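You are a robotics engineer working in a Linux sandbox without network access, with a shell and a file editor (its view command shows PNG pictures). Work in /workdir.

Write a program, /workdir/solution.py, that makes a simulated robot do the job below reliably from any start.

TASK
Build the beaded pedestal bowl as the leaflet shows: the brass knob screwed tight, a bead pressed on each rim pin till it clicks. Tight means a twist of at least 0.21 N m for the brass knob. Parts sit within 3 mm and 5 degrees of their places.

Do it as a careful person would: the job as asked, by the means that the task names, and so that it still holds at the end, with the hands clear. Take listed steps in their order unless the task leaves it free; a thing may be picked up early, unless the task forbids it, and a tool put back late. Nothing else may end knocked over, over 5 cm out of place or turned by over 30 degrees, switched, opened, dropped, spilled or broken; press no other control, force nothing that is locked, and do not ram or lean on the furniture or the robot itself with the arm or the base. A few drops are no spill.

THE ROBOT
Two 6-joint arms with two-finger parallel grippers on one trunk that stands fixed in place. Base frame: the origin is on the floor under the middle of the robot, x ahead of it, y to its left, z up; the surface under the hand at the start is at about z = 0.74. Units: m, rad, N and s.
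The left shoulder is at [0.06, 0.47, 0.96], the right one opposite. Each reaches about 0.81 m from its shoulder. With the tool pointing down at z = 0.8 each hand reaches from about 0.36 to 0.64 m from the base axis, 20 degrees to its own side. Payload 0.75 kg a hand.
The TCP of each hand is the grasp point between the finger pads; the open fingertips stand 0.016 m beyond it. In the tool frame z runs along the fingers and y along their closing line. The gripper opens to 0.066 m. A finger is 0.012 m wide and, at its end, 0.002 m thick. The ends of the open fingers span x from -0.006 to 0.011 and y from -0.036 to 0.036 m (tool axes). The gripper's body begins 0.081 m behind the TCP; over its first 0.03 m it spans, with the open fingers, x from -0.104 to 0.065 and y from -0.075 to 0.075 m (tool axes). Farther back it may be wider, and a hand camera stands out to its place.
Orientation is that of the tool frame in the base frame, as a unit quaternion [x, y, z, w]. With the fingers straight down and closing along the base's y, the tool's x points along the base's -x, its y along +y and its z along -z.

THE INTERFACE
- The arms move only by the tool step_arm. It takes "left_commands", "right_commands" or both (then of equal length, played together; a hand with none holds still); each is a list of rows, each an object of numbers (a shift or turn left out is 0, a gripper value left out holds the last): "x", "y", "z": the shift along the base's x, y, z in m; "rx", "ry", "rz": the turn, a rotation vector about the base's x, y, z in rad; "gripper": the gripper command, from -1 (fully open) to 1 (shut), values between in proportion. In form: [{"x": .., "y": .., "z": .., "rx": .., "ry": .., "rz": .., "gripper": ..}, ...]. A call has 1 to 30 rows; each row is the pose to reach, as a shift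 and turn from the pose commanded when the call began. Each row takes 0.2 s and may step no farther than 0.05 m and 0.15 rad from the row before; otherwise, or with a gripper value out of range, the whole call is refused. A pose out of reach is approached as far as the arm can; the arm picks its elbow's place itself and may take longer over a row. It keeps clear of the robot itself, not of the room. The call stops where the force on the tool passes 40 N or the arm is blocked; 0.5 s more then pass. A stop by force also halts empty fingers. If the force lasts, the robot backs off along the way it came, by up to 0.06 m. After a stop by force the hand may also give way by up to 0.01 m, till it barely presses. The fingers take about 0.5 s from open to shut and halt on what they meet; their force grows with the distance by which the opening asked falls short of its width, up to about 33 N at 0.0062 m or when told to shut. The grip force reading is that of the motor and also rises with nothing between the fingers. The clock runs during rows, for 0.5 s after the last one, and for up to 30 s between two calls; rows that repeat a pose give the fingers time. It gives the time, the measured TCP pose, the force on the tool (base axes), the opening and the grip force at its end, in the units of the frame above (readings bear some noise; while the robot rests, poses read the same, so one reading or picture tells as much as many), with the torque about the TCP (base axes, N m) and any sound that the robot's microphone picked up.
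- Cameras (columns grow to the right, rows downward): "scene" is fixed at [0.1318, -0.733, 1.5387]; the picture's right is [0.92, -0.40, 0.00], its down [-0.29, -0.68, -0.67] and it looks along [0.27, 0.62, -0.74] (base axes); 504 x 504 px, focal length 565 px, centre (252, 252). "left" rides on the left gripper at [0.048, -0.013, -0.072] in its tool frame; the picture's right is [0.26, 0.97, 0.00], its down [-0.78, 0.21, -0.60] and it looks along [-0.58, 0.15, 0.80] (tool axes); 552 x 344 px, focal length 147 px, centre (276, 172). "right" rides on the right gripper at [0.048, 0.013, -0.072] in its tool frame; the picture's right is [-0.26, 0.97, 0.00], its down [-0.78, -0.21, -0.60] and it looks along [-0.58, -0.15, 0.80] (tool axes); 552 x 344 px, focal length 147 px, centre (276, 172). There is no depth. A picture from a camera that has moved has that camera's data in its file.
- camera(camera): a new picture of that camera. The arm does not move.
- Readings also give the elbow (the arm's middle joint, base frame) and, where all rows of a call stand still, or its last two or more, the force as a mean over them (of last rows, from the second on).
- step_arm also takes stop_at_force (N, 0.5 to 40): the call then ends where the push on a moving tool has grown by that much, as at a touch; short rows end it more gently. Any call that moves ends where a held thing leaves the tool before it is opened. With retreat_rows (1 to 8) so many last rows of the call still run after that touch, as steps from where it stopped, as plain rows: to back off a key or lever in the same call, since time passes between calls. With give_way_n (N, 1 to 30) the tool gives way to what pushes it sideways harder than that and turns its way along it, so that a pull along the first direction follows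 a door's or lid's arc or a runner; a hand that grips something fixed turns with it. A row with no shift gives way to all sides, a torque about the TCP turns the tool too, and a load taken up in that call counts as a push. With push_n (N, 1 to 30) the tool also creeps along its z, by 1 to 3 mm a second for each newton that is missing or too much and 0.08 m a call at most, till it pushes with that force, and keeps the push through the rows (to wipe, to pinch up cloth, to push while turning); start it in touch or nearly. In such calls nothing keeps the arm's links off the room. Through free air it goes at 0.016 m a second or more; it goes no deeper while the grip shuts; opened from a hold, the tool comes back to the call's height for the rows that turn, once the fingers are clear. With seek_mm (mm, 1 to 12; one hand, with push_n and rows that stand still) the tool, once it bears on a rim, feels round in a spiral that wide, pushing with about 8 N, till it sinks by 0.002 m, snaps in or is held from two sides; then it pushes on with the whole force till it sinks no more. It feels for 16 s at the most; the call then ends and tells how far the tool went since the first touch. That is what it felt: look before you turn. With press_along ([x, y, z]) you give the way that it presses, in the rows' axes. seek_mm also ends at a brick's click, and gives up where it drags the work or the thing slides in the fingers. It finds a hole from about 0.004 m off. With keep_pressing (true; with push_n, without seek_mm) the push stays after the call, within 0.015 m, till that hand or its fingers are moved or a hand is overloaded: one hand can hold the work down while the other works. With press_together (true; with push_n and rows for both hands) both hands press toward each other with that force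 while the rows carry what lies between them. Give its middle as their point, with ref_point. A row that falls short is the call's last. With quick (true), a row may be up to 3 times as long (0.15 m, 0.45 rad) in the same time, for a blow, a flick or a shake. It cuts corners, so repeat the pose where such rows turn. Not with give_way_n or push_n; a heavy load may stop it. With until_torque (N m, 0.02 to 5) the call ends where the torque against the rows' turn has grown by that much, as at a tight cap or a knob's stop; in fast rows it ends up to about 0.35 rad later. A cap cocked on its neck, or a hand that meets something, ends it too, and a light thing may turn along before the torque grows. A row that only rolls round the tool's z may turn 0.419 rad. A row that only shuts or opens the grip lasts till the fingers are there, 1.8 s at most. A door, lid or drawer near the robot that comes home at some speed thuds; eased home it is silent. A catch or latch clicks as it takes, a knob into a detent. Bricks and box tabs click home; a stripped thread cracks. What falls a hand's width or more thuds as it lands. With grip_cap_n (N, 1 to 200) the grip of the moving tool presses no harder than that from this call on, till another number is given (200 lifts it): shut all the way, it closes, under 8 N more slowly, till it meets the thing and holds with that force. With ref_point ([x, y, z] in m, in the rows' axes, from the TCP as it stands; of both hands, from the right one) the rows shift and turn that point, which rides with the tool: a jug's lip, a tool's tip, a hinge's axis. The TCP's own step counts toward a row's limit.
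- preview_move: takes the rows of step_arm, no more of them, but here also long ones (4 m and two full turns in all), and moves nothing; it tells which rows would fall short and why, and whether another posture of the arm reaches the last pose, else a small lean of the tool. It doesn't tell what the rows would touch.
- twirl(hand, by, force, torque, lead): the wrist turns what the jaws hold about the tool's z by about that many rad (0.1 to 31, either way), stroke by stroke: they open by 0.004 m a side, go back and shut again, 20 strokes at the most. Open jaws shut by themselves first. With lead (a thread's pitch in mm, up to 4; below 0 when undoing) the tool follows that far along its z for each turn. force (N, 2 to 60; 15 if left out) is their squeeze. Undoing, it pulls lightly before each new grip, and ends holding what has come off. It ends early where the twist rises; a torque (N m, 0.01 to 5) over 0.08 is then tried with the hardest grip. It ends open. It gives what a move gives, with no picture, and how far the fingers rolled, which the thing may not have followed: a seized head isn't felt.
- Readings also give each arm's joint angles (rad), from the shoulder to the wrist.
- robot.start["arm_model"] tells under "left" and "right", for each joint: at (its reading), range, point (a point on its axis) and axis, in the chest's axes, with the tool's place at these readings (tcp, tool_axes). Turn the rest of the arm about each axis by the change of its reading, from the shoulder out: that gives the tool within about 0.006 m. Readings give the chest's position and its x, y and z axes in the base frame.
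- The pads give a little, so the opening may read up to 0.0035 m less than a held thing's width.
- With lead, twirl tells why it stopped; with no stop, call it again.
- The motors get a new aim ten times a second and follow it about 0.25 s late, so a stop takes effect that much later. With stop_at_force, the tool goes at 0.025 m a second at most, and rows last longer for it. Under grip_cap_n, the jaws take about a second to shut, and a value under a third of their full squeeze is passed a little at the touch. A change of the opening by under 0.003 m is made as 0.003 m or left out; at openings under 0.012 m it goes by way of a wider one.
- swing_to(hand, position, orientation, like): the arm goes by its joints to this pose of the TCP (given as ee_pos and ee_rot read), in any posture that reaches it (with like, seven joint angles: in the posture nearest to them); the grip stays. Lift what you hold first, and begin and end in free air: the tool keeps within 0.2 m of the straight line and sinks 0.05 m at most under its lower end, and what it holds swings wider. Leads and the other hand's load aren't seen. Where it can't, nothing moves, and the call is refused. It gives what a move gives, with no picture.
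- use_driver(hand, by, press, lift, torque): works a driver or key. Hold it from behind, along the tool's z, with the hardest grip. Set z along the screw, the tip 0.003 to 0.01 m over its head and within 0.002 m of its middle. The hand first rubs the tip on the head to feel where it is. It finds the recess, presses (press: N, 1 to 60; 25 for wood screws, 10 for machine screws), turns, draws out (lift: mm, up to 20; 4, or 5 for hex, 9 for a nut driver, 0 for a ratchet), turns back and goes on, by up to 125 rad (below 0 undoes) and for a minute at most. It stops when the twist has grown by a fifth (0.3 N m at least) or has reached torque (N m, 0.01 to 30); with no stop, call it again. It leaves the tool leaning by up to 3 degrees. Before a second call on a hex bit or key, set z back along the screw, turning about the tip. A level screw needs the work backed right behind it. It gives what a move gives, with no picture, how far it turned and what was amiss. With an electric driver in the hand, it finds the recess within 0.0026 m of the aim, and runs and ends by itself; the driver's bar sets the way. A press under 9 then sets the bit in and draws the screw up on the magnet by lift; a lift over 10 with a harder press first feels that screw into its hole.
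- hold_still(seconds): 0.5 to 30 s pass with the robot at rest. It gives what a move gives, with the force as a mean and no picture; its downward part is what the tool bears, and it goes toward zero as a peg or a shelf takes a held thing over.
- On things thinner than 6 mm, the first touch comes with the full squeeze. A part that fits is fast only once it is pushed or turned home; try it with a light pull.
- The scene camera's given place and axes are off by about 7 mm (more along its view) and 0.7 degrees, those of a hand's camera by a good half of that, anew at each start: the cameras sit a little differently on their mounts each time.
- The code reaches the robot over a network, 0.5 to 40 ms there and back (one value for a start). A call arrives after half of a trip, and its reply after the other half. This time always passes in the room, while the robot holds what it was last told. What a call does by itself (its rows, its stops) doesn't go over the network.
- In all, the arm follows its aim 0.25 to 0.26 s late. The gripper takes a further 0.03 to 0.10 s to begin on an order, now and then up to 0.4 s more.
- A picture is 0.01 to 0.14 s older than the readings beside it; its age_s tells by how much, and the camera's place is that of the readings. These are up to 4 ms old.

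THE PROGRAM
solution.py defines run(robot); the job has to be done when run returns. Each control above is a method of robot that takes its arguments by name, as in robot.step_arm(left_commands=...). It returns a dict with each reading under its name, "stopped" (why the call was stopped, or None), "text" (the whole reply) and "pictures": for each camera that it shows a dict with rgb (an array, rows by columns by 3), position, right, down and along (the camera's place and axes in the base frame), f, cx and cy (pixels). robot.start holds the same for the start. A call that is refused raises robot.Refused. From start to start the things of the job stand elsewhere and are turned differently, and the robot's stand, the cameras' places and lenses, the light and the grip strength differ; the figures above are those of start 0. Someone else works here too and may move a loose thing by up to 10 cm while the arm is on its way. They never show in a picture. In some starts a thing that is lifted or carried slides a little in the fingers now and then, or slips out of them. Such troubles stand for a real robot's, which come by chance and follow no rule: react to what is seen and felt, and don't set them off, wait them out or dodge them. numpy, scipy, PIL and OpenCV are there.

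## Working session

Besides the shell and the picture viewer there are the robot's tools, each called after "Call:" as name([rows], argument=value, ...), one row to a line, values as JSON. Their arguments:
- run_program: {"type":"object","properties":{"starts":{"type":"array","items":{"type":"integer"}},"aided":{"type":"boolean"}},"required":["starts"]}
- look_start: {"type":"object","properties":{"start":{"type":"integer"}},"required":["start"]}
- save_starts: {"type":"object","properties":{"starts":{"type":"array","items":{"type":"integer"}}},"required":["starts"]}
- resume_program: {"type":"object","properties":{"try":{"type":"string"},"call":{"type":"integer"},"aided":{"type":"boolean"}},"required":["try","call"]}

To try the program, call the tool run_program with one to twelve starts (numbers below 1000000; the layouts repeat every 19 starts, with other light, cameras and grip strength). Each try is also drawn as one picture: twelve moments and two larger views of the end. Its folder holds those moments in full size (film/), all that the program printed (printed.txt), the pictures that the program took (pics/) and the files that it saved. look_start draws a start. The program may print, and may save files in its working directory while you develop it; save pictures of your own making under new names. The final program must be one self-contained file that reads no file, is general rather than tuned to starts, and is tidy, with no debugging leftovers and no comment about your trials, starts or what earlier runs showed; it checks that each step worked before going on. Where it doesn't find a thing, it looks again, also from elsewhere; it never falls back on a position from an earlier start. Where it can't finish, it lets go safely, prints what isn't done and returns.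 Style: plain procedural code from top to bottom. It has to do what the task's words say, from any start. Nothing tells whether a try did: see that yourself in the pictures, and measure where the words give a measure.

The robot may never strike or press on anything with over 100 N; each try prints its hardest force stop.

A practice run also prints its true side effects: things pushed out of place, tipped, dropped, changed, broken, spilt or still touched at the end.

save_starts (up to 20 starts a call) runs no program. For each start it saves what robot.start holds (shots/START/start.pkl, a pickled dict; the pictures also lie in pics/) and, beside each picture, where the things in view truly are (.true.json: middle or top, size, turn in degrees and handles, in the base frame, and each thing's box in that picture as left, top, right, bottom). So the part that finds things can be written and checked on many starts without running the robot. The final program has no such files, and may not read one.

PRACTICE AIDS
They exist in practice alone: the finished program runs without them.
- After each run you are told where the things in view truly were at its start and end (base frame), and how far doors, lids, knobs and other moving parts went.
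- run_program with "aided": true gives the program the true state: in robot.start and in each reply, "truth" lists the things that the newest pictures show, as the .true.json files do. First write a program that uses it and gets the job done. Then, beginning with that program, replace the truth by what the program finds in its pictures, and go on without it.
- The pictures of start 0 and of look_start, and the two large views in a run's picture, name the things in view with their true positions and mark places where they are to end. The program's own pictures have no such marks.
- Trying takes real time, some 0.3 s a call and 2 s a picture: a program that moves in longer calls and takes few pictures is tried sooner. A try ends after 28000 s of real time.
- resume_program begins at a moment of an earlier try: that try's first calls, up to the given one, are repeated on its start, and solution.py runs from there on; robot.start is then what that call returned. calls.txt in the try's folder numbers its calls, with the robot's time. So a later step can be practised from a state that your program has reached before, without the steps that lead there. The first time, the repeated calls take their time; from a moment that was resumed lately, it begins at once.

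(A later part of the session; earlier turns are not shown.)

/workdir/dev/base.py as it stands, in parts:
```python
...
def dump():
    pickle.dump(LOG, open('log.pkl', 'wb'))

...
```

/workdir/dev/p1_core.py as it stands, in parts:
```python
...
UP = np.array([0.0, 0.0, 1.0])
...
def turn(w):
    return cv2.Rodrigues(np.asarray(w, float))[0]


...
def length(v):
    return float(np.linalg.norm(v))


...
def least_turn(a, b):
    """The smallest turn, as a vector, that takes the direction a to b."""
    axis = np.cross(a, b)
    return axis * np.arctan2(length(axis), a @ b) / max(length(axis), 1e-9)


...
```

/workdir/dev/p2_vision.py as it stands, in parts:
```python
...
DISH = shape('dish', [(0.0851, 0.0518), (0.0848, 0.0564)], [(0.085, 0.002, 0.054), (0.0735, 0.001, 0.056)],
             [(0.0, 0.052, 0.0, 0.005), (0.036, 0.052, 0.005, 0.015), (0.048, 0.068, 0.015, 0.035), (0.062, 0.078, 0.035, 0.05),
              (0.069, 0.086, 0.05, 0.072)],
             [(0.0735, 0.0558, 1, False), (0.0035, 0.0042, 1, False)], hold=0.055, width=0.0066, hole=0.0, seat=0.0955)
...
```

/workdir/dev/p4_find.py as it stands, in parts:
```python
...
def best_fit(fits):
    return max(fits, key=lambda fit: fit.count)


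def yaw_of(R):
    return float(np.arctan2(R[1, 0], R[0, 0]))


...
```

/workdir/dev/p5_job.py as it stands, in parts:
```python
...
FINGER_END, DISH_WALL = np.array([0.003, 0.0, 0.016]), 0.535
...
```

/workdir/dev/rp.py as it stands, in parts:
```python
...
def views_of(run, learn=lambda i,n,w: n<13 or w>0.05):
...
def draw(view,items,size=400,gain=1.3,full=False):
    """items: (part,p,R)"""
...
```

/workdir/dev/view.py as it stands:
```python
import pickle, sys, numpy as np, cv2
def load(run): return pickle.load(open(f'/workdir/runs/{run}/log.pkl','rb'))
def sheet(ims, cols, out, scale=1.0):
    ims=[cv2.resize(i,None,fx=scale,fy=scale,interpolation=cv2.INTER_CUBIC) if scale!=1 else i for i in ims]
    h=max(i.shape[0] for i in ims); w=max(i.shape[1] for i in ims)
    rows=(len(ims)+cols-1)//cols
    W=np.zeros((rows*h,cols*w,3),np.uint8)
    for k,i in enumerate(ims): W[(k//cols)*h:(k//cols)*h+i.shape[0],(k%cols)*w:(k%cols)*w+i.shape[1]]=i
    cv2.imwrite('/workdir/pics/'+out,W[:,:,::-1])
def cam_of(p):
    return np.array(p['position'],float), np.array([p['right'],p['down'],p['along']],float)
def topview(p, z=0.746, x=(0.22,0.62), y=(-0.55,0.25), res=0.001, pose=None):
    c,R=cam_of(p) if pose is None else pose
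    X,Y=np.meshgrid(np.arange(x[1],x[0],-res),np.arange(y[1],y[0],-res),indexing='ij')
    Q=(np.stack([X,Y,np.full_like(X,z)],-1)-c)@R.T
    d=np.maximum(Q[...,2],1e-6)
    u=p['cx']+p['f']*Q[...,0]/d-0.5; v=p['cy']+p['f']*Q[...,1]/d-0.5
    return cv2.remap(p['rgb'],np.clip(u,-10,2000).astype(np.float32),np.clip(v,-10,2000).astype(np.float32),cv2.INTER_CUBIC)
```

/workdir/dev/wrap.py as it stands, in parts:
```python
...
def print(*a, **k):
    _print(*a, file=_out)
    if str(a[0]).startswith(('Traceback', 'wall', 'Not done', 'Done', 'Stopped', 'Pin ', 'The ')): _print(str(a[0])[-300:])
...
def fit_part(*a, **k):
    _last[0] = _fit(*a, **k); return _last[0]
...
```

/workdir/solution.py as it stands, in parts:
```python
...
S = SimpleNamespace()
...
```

View /workdir/pics/a.png

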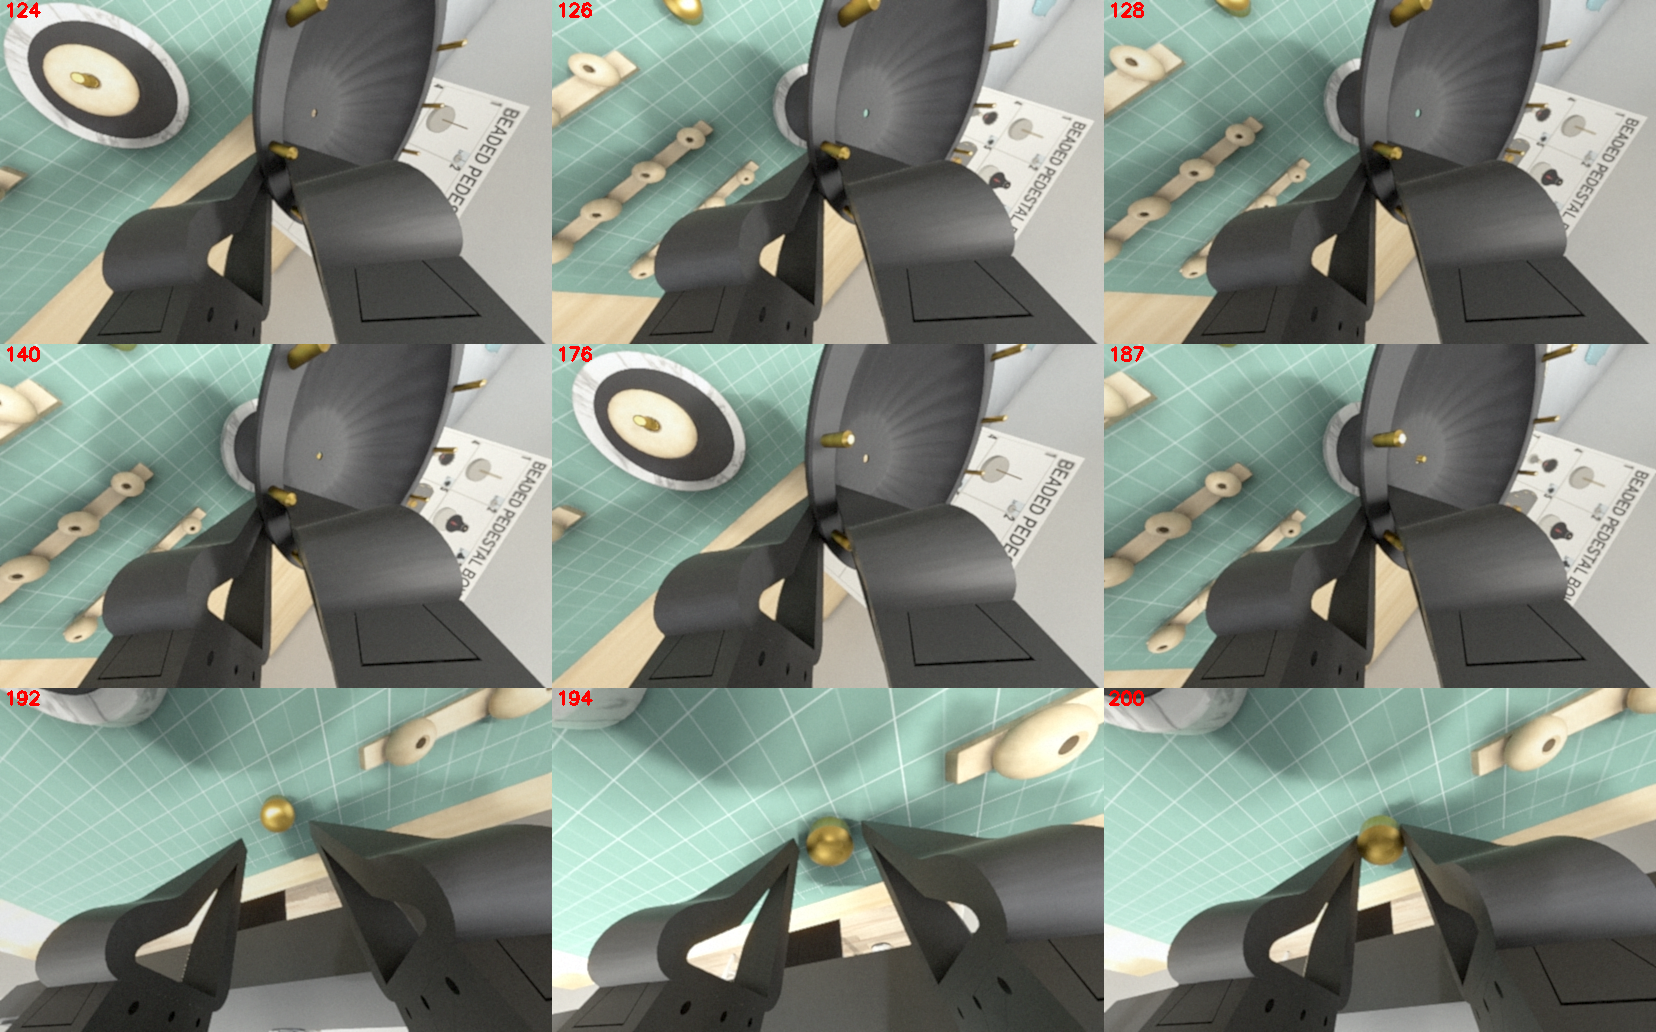

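View /workdir/pics/b.png

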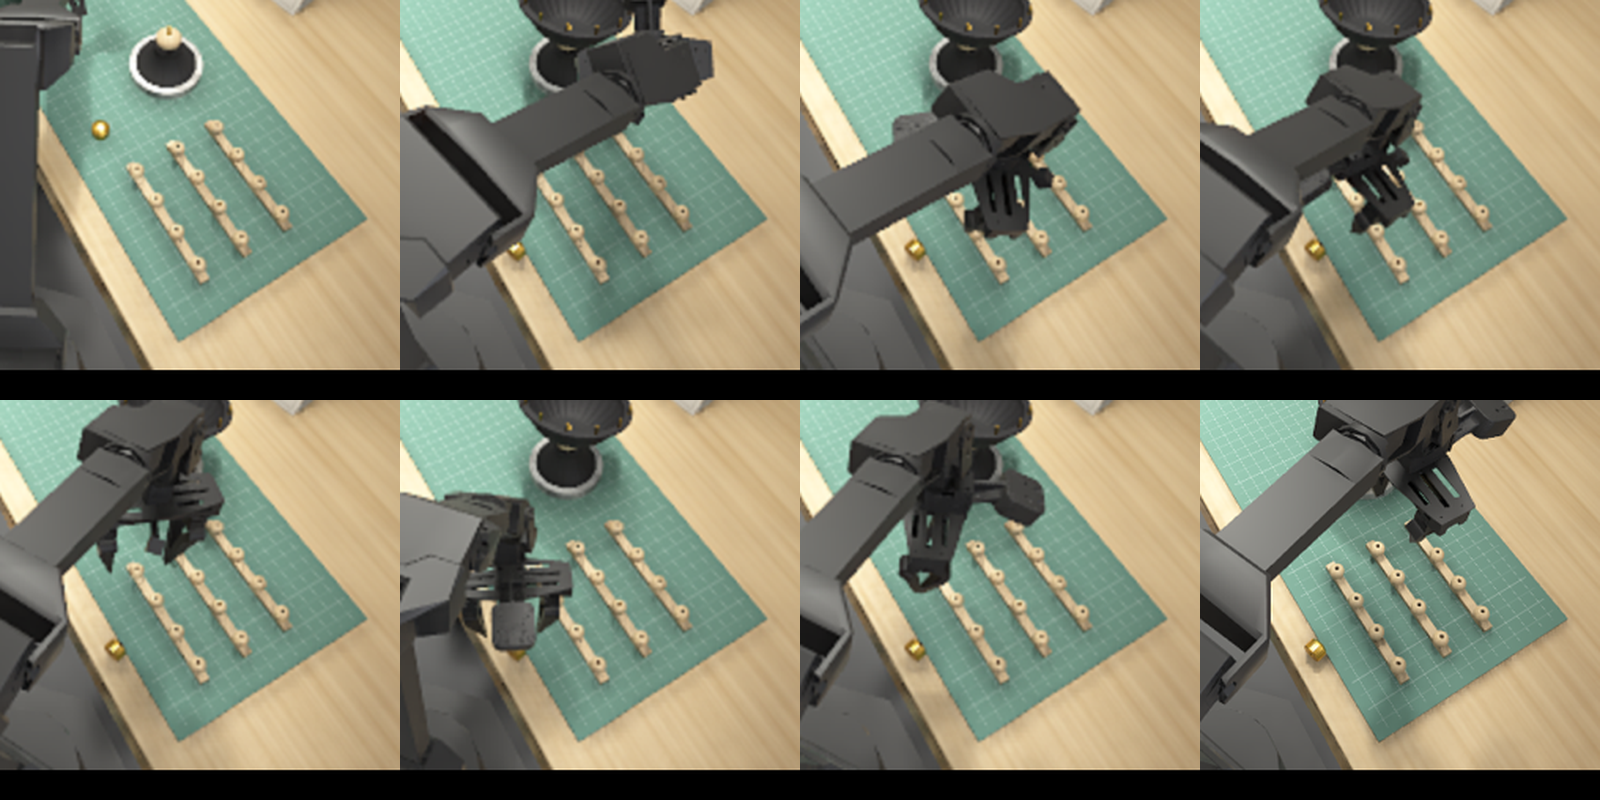

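```bash
cd /workdir/dev; cat > t30.py <<'E'
from rp import *
import time
V=views_of('040_start32',learn=lambda i,n,w: i<118 and (n<13 or w>0.025))
def show(tag,f,v):
    p,R=v.tool; h=R.T@(f.p-p)*1000
    print('  ',tag,'held',np.round(h,1),'hole',np.round(f.p*1000,1),'tilt',np.round(np.degrees(f.R[:2,2]),1),'yaw %.1f sw %.2f out %.2f ring %.2f pins %.2f n %d'%(np.degrees(yaw_of(f.R)),f.swell,f.outline,f.ring,f.pins,f.count),'doubt',np.round(f.doubt[:3]*1000,1))
v=V[114]; p,R=v.tool
held_=(R.T@(np.array([.0445,.2446,0])-p),R.T@turn(0*UP))
f=fit_part([v],DISH,np.array([.0445,.2446,0]),np.eye(3),[.003,.003,.001,1e-3,1e-3,.1]); show('table',f,v)
axes=R.T@f.R; pp=R.T@(f.p-p)
slant=least_turn(axes[:,2],-UP); tip=turn(slant*(1-DISH_WALL/length(slant))); H=(tip@pp,tip@axes)
pickle.dump(({i:V[i] for i in (121,124,126,128,140)},H),open('t30.pkl','wb'))
ims=[]
for i in (121,124,126,128,140):
    v=V[i]; Sp,SR=v.tool; p,R=Sp+SR@H[0],SR@H[1]; print(i)
    tips = [turn(SR @ [x, y, 0.0]) for x in (0.0, -0.07, 0.07, -0.14, 0.14) for y in (0.0, -0.05, 0.05)]
    fit = best_fit(fit_part([v], DISH, Sp + T @ (p - Sp), T @ R, [0.003] * 3 + [0.05] * 3) for T in tips); show('old',fit,v)
    fs=sorted((fit_part([v], DISH, Sp + T @ (p - Sp)+d*SR[:,2], T @ R, [0.003] * 3 + [0.05] * 3) for T in tips for d in (0,.003,.006,.009)),key=lambda f:-f.count)
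    for f in fs[:3]: show('new',f,v)
    ims+=[draw(v,[(DISH,fit.p,fit.R)],500),draw(v,[(DISH,fs[0].p,fs[0].R)],500)]
    H=SR.T@(fit.p-Sp),SR.T@fit.R
sheet(ims[2:],4,'a.png')
E
python t30.py
```

```text
   table held [ 0.4 34.9 78.4] hole [ 44.8 244.9  -0.9] tilt [0. 0.] yaw 1.6 sw 0.11 out 0.97 ring 0.83 pins 0.62 n 74 doubt [0.1 0.1 0.2]
121
   old held [ 0.1 34.8 77.1] hole [ 39.8 241.8  25.8] tilt [-0.3  2.3] yaw 2.6 sw 0.27 out 0.95 ring 1.00 pins 1.00 n 61 doubt [0.2 0.4 0.3]
   new held [ 0.1 35.1 77.8] hole [ 39.8 242.4  25.4] tilt [-0.3  2.2] yaw 2.5 sw 0.30 out 0.95 ring 0.97 pins 1.00 n 61 doubt [0.2 0.5 0.4]
   new held [ 0.1 35.1 77.8] hole [ 39.8 242.4  25.4] tilt [-0.3  2.1] yaw 2.5 sw 0.31 out 1.00 ring 0.97 pins 1.00 n 61 doubt [0.2 0.5 0.4]
   new held [ 0.1 34.8 77.1] hole [ 39.8 241.8  25.8] tilt [-0.3  2.3] yaw 2.6 sw 0.27 out 0.95 ring 1.00 pins 1.00 n 61 doubt [0.2 0.4 0.3]
124
   old held [ 0.3 34.8 77.2] hole [152.6 108.6 137.8] tilt [-0.6 -0.9] yaw -1.0 sw 0.21 out 0.90 ring 0.80 pins 1.00 n 53 doubt [0.3 0.5 0.4]
   new held [ 0.3 35.  77.6] hole [152.8 108.9 137.6] tilt [-0.6 -0.9] yaw -1.0 sw 0.25 out 0.90 ring 0.80 pins 1.00 n 53 doubt [0.3 0.5 0.4]
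   new held [ 0.3 35.1 77.8] hole [152.8 109.1 137.5] tilt [-0.6 -1. ] yaw -1.0 sw 0.26 out 0.90 ring 0.80 pins 1.00 n 53 doubt [0.3 0.5 0.4]
   new held [ 0.3 34.8 77.2] hole [152.6 108.6 137.8] tilt [-0.6 -0.9] yaw -1.0 sw 0.21 out 0.90 ring 0.80 pins 1.00 n 53 doubt [0.3 0.5 0.4]
126
   old held [ 0.3 35.1 77.7] hole [ 44.5  -2.1 124.1] tilt [0.8 0.3] yaw -0.2 sw 0.22 out 0.76 ring 0.77 pins 0.86 n 49 doubt [0.3 0.6 0.4]
   new held [ 0.3 35.1 77.7] hole [ 44.5  -2.1 124.1] tilt [0.8 0.3] yaw -0.2 sw 0.22 out 0.76 ring 0.77 pins 0.86 n 49 doubt [0.3 0.6 0.4]
   new held [ 0.3 35.1 77.8] hole [ 44.6  -2.1 124.1] tilt [0.8 0.3] yaw -0.2 sw 0.23 out 0.76 ring 0.77 pins 0.86 n 49 doubt [0.3 0.6 0.4]
   new held [ 0.3 35.2 78.1] hole [ 44.6  -1.8 123.9] tilt [0.8 0.2] yaw -0.2 sw 0.26 out 0.76 ring 0.71 pins 0.86 n 47 doubt [0.3 0.6 0.4]
128
   old held [ 0.4 35.1 77.8] hole [ 47.7  -4.2 122.2] tilt [0.1 0.3] yaw -0.6 sw 0.22 out 0.76 ring 0.74 pins 0.86 n 48 doubt [0.3 0.6 0.4]
   new held [ 0.4 35.1 77.8] hole [ 47.7  -4.2 122.2] tilt [0.1 0.3] yaw -0.6 sw 0.22 out 0.76 ring 0.74 pins 0.86 n 48 doubt [0.3 0.6 0.4]
   new held [ 0.1 34.9 77.5] hole [ 47.9  -4.6 122.3] tilt [0.1 0.4] yaw -0.4 sw 0.26 out 0.76 ring 0.77 pins 0.71 n 48 doubt [0.3 0.6 0.4]
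   new held [ 0.4 35.  77.6] hole [ 47.6  -4.3 122.3] tilt [0.1 0.4] yaw -0.6 sw 0.22 out 0.76 ring 0.74 pins 0.86 n 48 doubt [0.3 0.6 0.4]
140
   old held [ 0.5 39.2 75.5] hole [ 49.6   0.3 108.5] tilt [-1. -3.] yaw -0.9 sw 0.21 out 0.70 ring 0.71 pins 0.67 n 42 doubt [0.3 0.6 0.4]
   new held [ 0.9 39.6 76.4] hole [ 49.4   1.2 108. ] tilt [-0.9 -3.3] yaw -0.9 sw 0.35 out 0.76 ring 0.74 pins 0.50 n 44 doubt [0.3 0.5 0.4]
   new held [ 0.5 39.2 75.5] hole [ 49.6   0.3 108.5] tilt [-1. -3.] yaw -0.9 sw 0.21 out 0.70 ring 0.71 pins 0.67 n 42 doubt [0.3 0.6 0.4]
   new held [ 0.6 39.3 75.6] hole [ 49.6   0.4 108.4] tilt [-1. -3.] yaw -1.0 sw 0.22 out 0.70 ring 0.71 pins 0.67 n 42 doubt [0.3 0.6 0.4]
```

View /workdir/pics/a.png

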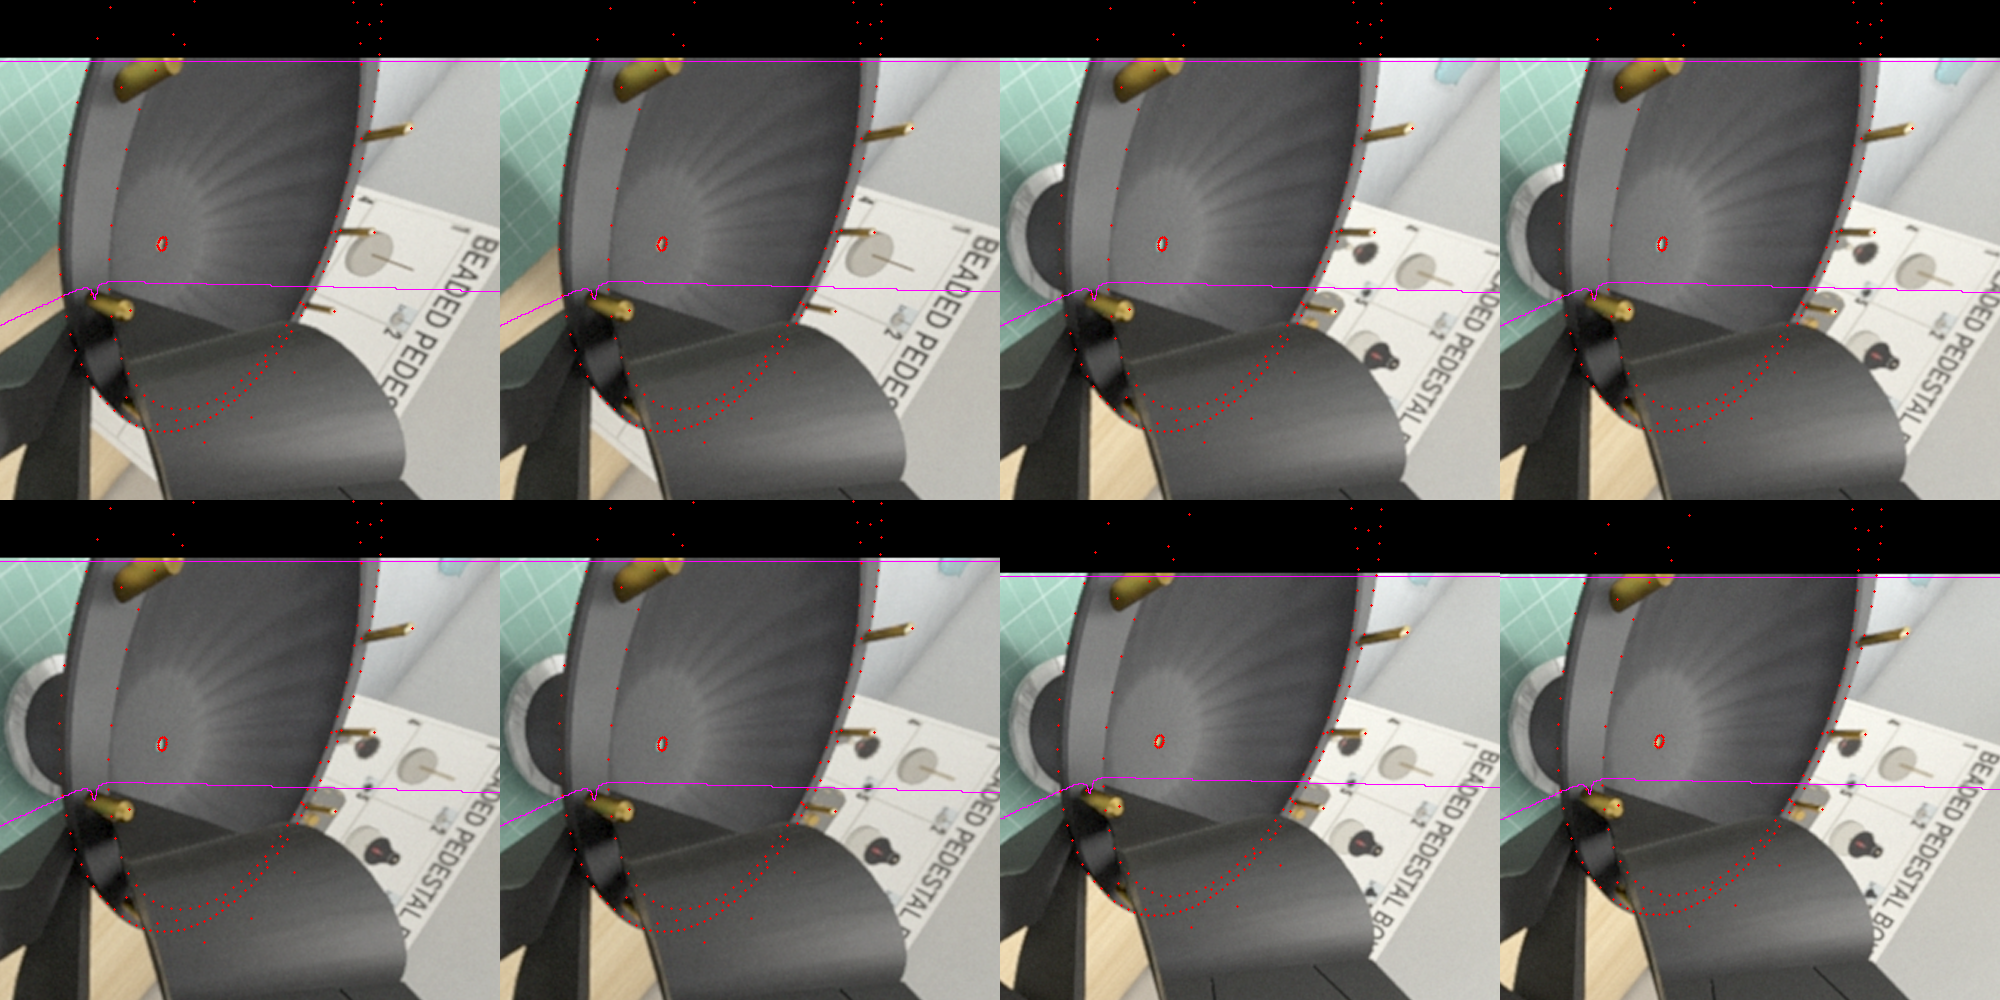

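```bash
cd /workdir/dev && cp ../solution.py sol040.py && cat > replay.py <<'E'
"""replay.py SOLUTION RUN OUT.pkl [stop]: run a dev build against a log; collect see_held inputs for the dish."""
import sys,os,pickle,tempfile,numpy as np
from types import SimpleNamespace
sol,run,out=sys.argv[1:4]; stop=int(sys.argv[4]) if len(sys.argv)>4 else 10**9
src=open(sol).read(); out=os.path.abspath(out)
L=pickle.load(open('/workdir/runs/%s/log.pkl'%run,'rb'))[:stop]
d='/tmp/rp_'+run; os.makedirs(d,exist_ok=True); os.chdir(d)
class End(BaseException): pass
class Fake:
    class Refused(Exception): pass
    start=L[0]['reply']; i=0
    def __getattr__(s,name):
        def f(**kw):
            s.i+=1
            if s.i>=len(L) or L[s.i]['call']!=name: print('end at',s.i,name); raise End
            if 'refused' in L[s.i]: raise Fake.Refused(L[s.i]['refused'])
            return L[s.i]['reply']
        return f
G={'__name__':'sol'}; exec(compile(src,sol,'exec'),G); S=G['S']; F=Fake(); rec=[]
old=G['see_held']
def see(view):
    before=S.held; old(view)
    if S.carried.part.name=='dish': rec.append(dict(run=run,i=F.i,view=SimpleNamespace(**{k:v for k,v in vars(view).items() if k not in('edges',)}),before=before,after=S.held,p=S.p,R=S.R))
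G['see_held']=see
G['_pickle']=SimpleNamespace(dump=lambda *a:None)
try: G['run'](F)
except End: pass
pickle.dump(rec,open(out,'wb')); print(run,len(rec))
E
python replay.py sol040.py 040_start32 d32.pkl 190 && cat > t31.py <<'E'
from rp import *
def show(tag,f,r):
    h=r['R'].T@(f.p-r['p'])*1000
    print('  ',tag,'held',np.round(h,1),'tilt',np.round(np.degrees(f.R[:2,2]),1),'yaw %.1f sw %.2f out %.2f ring %.2f pins %.2f n %d'%(np.degrees(yaw_of(f.R)),f.swell,f.outline,f.ring,f.pins,f.count))
for r in pickle.load(open('d32.pkl','rb'))[:6]:
    v,Sp,SR,H=r['view'],r['p'],r['R'],r['before']; p,R=Sp+SR@H[0],SR@H[1]; print(r['i'],np.round(H[0]*1000,1),'yaw %.1f'%np.degrees(yaw_of(R)),np.round(r['after'][0]*1000,1))
    tips = [turn(SR @ [x, y, 0.0]) for x in (0.0, -0.07, 0.07, -0.14, 0.14) for y in (0.0, -0.05, 0.05)]
    for f in sorted((fit_part([v], DISH, Sp + T @ (p - Sp), T @ R, [0.003] * 3 + [0.05] * 3) for T in tips),key=lambda f:-f.count)[:3]: show('old',f,r)
    fs=sorted((fit_part([v], DISH, Sp + T @ (p - Sp)+d*SR[:,2], T @ R@turn(a*UP), [0.003] * 3 + [0.05] * 3) for T in tips for d in (-.004,0,.004) for a in (-.04,0,.04)),key=lambda f:-f.count)
    for f in fs[:2]: show('new',f,r)
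E
python t31.py
```

```text
The dish slipped out of the fingers.
end at 190 step_arm
wall 24 cpu 29
040_start32 11
92 [-0.8 40.  74.3] yaw -0.4 [-0.9 36.1 77. ]
   old held [-0.9 36.1 77. ] tilt [0.  3.2] yaw 1.7 sw 0.35 out 0.90 ring 0.51 pins 0.71 n 41
   old held [-0.7 35.4 75.4] tilt [0.3 3.7] yaw 1.8 sw 0.36 out 0.90 ring 0.51 pins 0.71 n 41
   old held [-5.7 32.8 74.5] tilt [1.4 1.8] yaw -1.6 sw 0.13 out 0.68 ring 0.42 pins 0.00 n 30
   new held [ 0.  34.7 73.4] tilt [0.8 4.3] yaw 1.7 sw 0.21 out 0.95 ring 0.51 pins 1.00 n 42
   new held [-0.9 36.1 77. ] tilt [0.  3.2] yaw 1.7 sw 0.35 out 0.90 ring 0.51 pins 0.71 n 41
121 [-1.1 39.8 74.6] yaw 1.2 [-0.9 36.3 77.6]
   old held [-0.9 36.3 77.6] tilt [0.1 3.2] yaw 3.2 sw 0.36 out 0.85 ring 0.51 pins 0.57 n 39
   old held [-0.8 36.1 77.1] tilt [0.3 3.3] yaw 3.4 sw 0.39 out 0.90 ring 0.49 pins 0.43 n 38
   old held [-5.1 32.4 74. ] tilt [1.5 1.9] yaw 0.0 sw 0.09 out 0.76 ring 0.51 pins 0.00 n 34
   new held [ 0.1 34.7 76.7] tilt [-0.2  2.5] yaw 2.6 sw 0.23 out 0.95 ring 1.00 pins 1.00 n 61
   new held [-0.  34.7 76.9] tilt [-0.2  2.4] yaw 2.9 sw 0.26 out 0.95 ring 0.97 pins 0.86 n 60
124 [-0.9 36.3 77.6] yaw -0.3 [-0.6 37.6 80.5]
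   old held [-0.6 37.6 80.5] tilt [-0.5 -0.9] yaw -0.6 sw 0.32 out 0.90 ring 0.63 pins 0.50 n 45
   old held [-0.7 37.5 80.3] tilt [-0.6 -0.8] yaw -0.6 sw 0.29 out 0.86 ring 0.66 pins 0.50 n 45
   old held [-0.6 37.4 80.1] tilt [-0.5 -0.8] yaw -0.5 sw 0.35 out 0.86 ring 0.60 pins 0.57 n 43
   new held [-0.5 37.1 79.2] tilt [-0.5 -0.4] yaw -0.8 sw 0.34 out 0.90 ring 0.66 pins 0.57 n 45
   new held [-0.6 37.6 80.5] tilt [-0.5 -0.9] yaw -0.6 sw 0.32 out 0.90 ring 0.63 pins 0.50 n 45
126 [-0.6 37.6 80.5] yaw 0.2 [-0.8 38.3 82.3]
   old held [-0.8 38.3 82.3] tilt [ 0.5 -0.2] yaw 0.2 sw 0.20 out 0.95 ring 0.60 pins 0.38 n 44
   old held [-0.6 38.3 82.4] tilt [ 0.6 -0.3] yaw 0.2 sw 0.21 out 0.95 ring 0.60 pins 0.38 n 44
   old held [-0.7 38.3 82.5] tilt [ 0.6 -0.3] yaw 0.2 sw 0.21 out 0.95 ring 0.57 pins 0.38 n 43
   new held [-1.1 37.7 80.9] tilt [0.8 0.2] yaw 0.6 sw 0.29 out 1.00 ring 0.66 pins 0.38 n 47
   new held [-1.  38.1 82. ] tilt [ 0.7 -0.2] yaw 0.6 sw 0.22 out 0.95 ring 0.63 pins 0.38 n 45
128 [-0.8 38.3 82.3] yaw -0.3 [-0.8 38.3 82.4]
   old held [-0.8 38.3 82.4] tilt [-0.1 -0.2] yaw -0.2 sw 0.21 out 0.95 ring 0.60 pins 0.38 n 45
   old held [-0.8 38.2 82.3] tilt [-0.2 -0.2] yaw -0.3 sw 0.19 out 0.95 ring 0.60 pins 0.38 n 45
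   old held [-0.5 38.3 82.4] tilt [-0.2 -0.2] yaw -0.4 sw 0.19 out 0.95 ring 0.60 pins 0.38 n 44
   new held [-0.8 38.3 82.4] tilt [-0.1 -0.2] yaw -0.2 sw 0.21 out 0.95 ring 0.60 pins 0.38 n 45
   new held [-0.6 38.7 83.5] tilt [-0.3 -0.6] yaw -0.6 sw 0.14 out 1.00 ring 0.57 pins 0.38 n 45
140 [-0.8 38.3 82.4] yaw -0.5 [-0.3 44.2 84.1]
   old held [-0.3 44.2 84.1] tilt [-2.  -5.2] yaw -1.0 sw -0.12 out 0.83 ring 0.51 pins 0.33 n 41
   old held [-0.2 44.3 84.4] tilt [-2.  -5.4] yaw -1.2 sw -0.14 out 0.67 ring 0.57 pins 0.38 n 39
   old held [-2.1 41.9 86.3] tilt [-2.2 -3.9] yaw -0.2 sw -0.21 out 0.84 ring 0.33 pins 0.22 n 35
   new held [-0.6 44.7 85.6] tilt [-1.9 -6. ] yaw -2.2 sw -0.23 out 0.92 ring 0.61 pins 0.33 n 48
   new held [-0.7 44.6 85.3] tilt [-2.  -5.8] yaw -2.2 sw -0.25 out 0.88 ring 0.61 pins 0.33 n 46
```

```bash
cd /workdir/dev && ls bak038; cat bak038/p[1-5]_*.py wrap.py > sol038.py; mkdir -p dd; for s in 18 19 20 21 22 23 24 25 26 27 28 29; do n=$(grep -oP 'CHECKPOINT dish call \K\d+' ../runs/038_start$s/trace.txt); echo "038_start$s dd/038_$s.pkl $n"; done | xargs -P2 -L1 sh -c 'python replay.py sol038.py $0 $1 $2 | tail -n 2 | tr "\n" " "; echo'; for s in 31 38; do n=$(grep -oP 'CHECKPOINT dish call \K\d+' ../runs/040_start$s/trace.txt); python replay.py sol040.py 040_start$s dd/040_$s.pkl $n | tail -n 1; done; cp d32.pkl dd/040_32.pkl
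```

```text
p1_core.py
p2_vision.py
p3_plan.py
p4_find.py
p5_job.py
wall 22 cpu 23 038_start19 5 
wall 23 cpu 23 038_start18 5 
wall 24 cpu 25 038_start21 5 
wall 30 cpu 29 038_start20 5 
wall 19 cpu 20 038_start22 5 
wall 19 cpu 21 038_start23 5 
wall 21 cpu 22 038_start24 5 
wall 22 cpu 23 038_start25 5 
wall 23 cpu 24 038_start26 5 
wall 20 cpu 22 038_start27 5 
wall 24 cpu 25 038_start28 5 
wall 23 cpu 24 038_start29 5 
040_start31 5
040_start38 5
```

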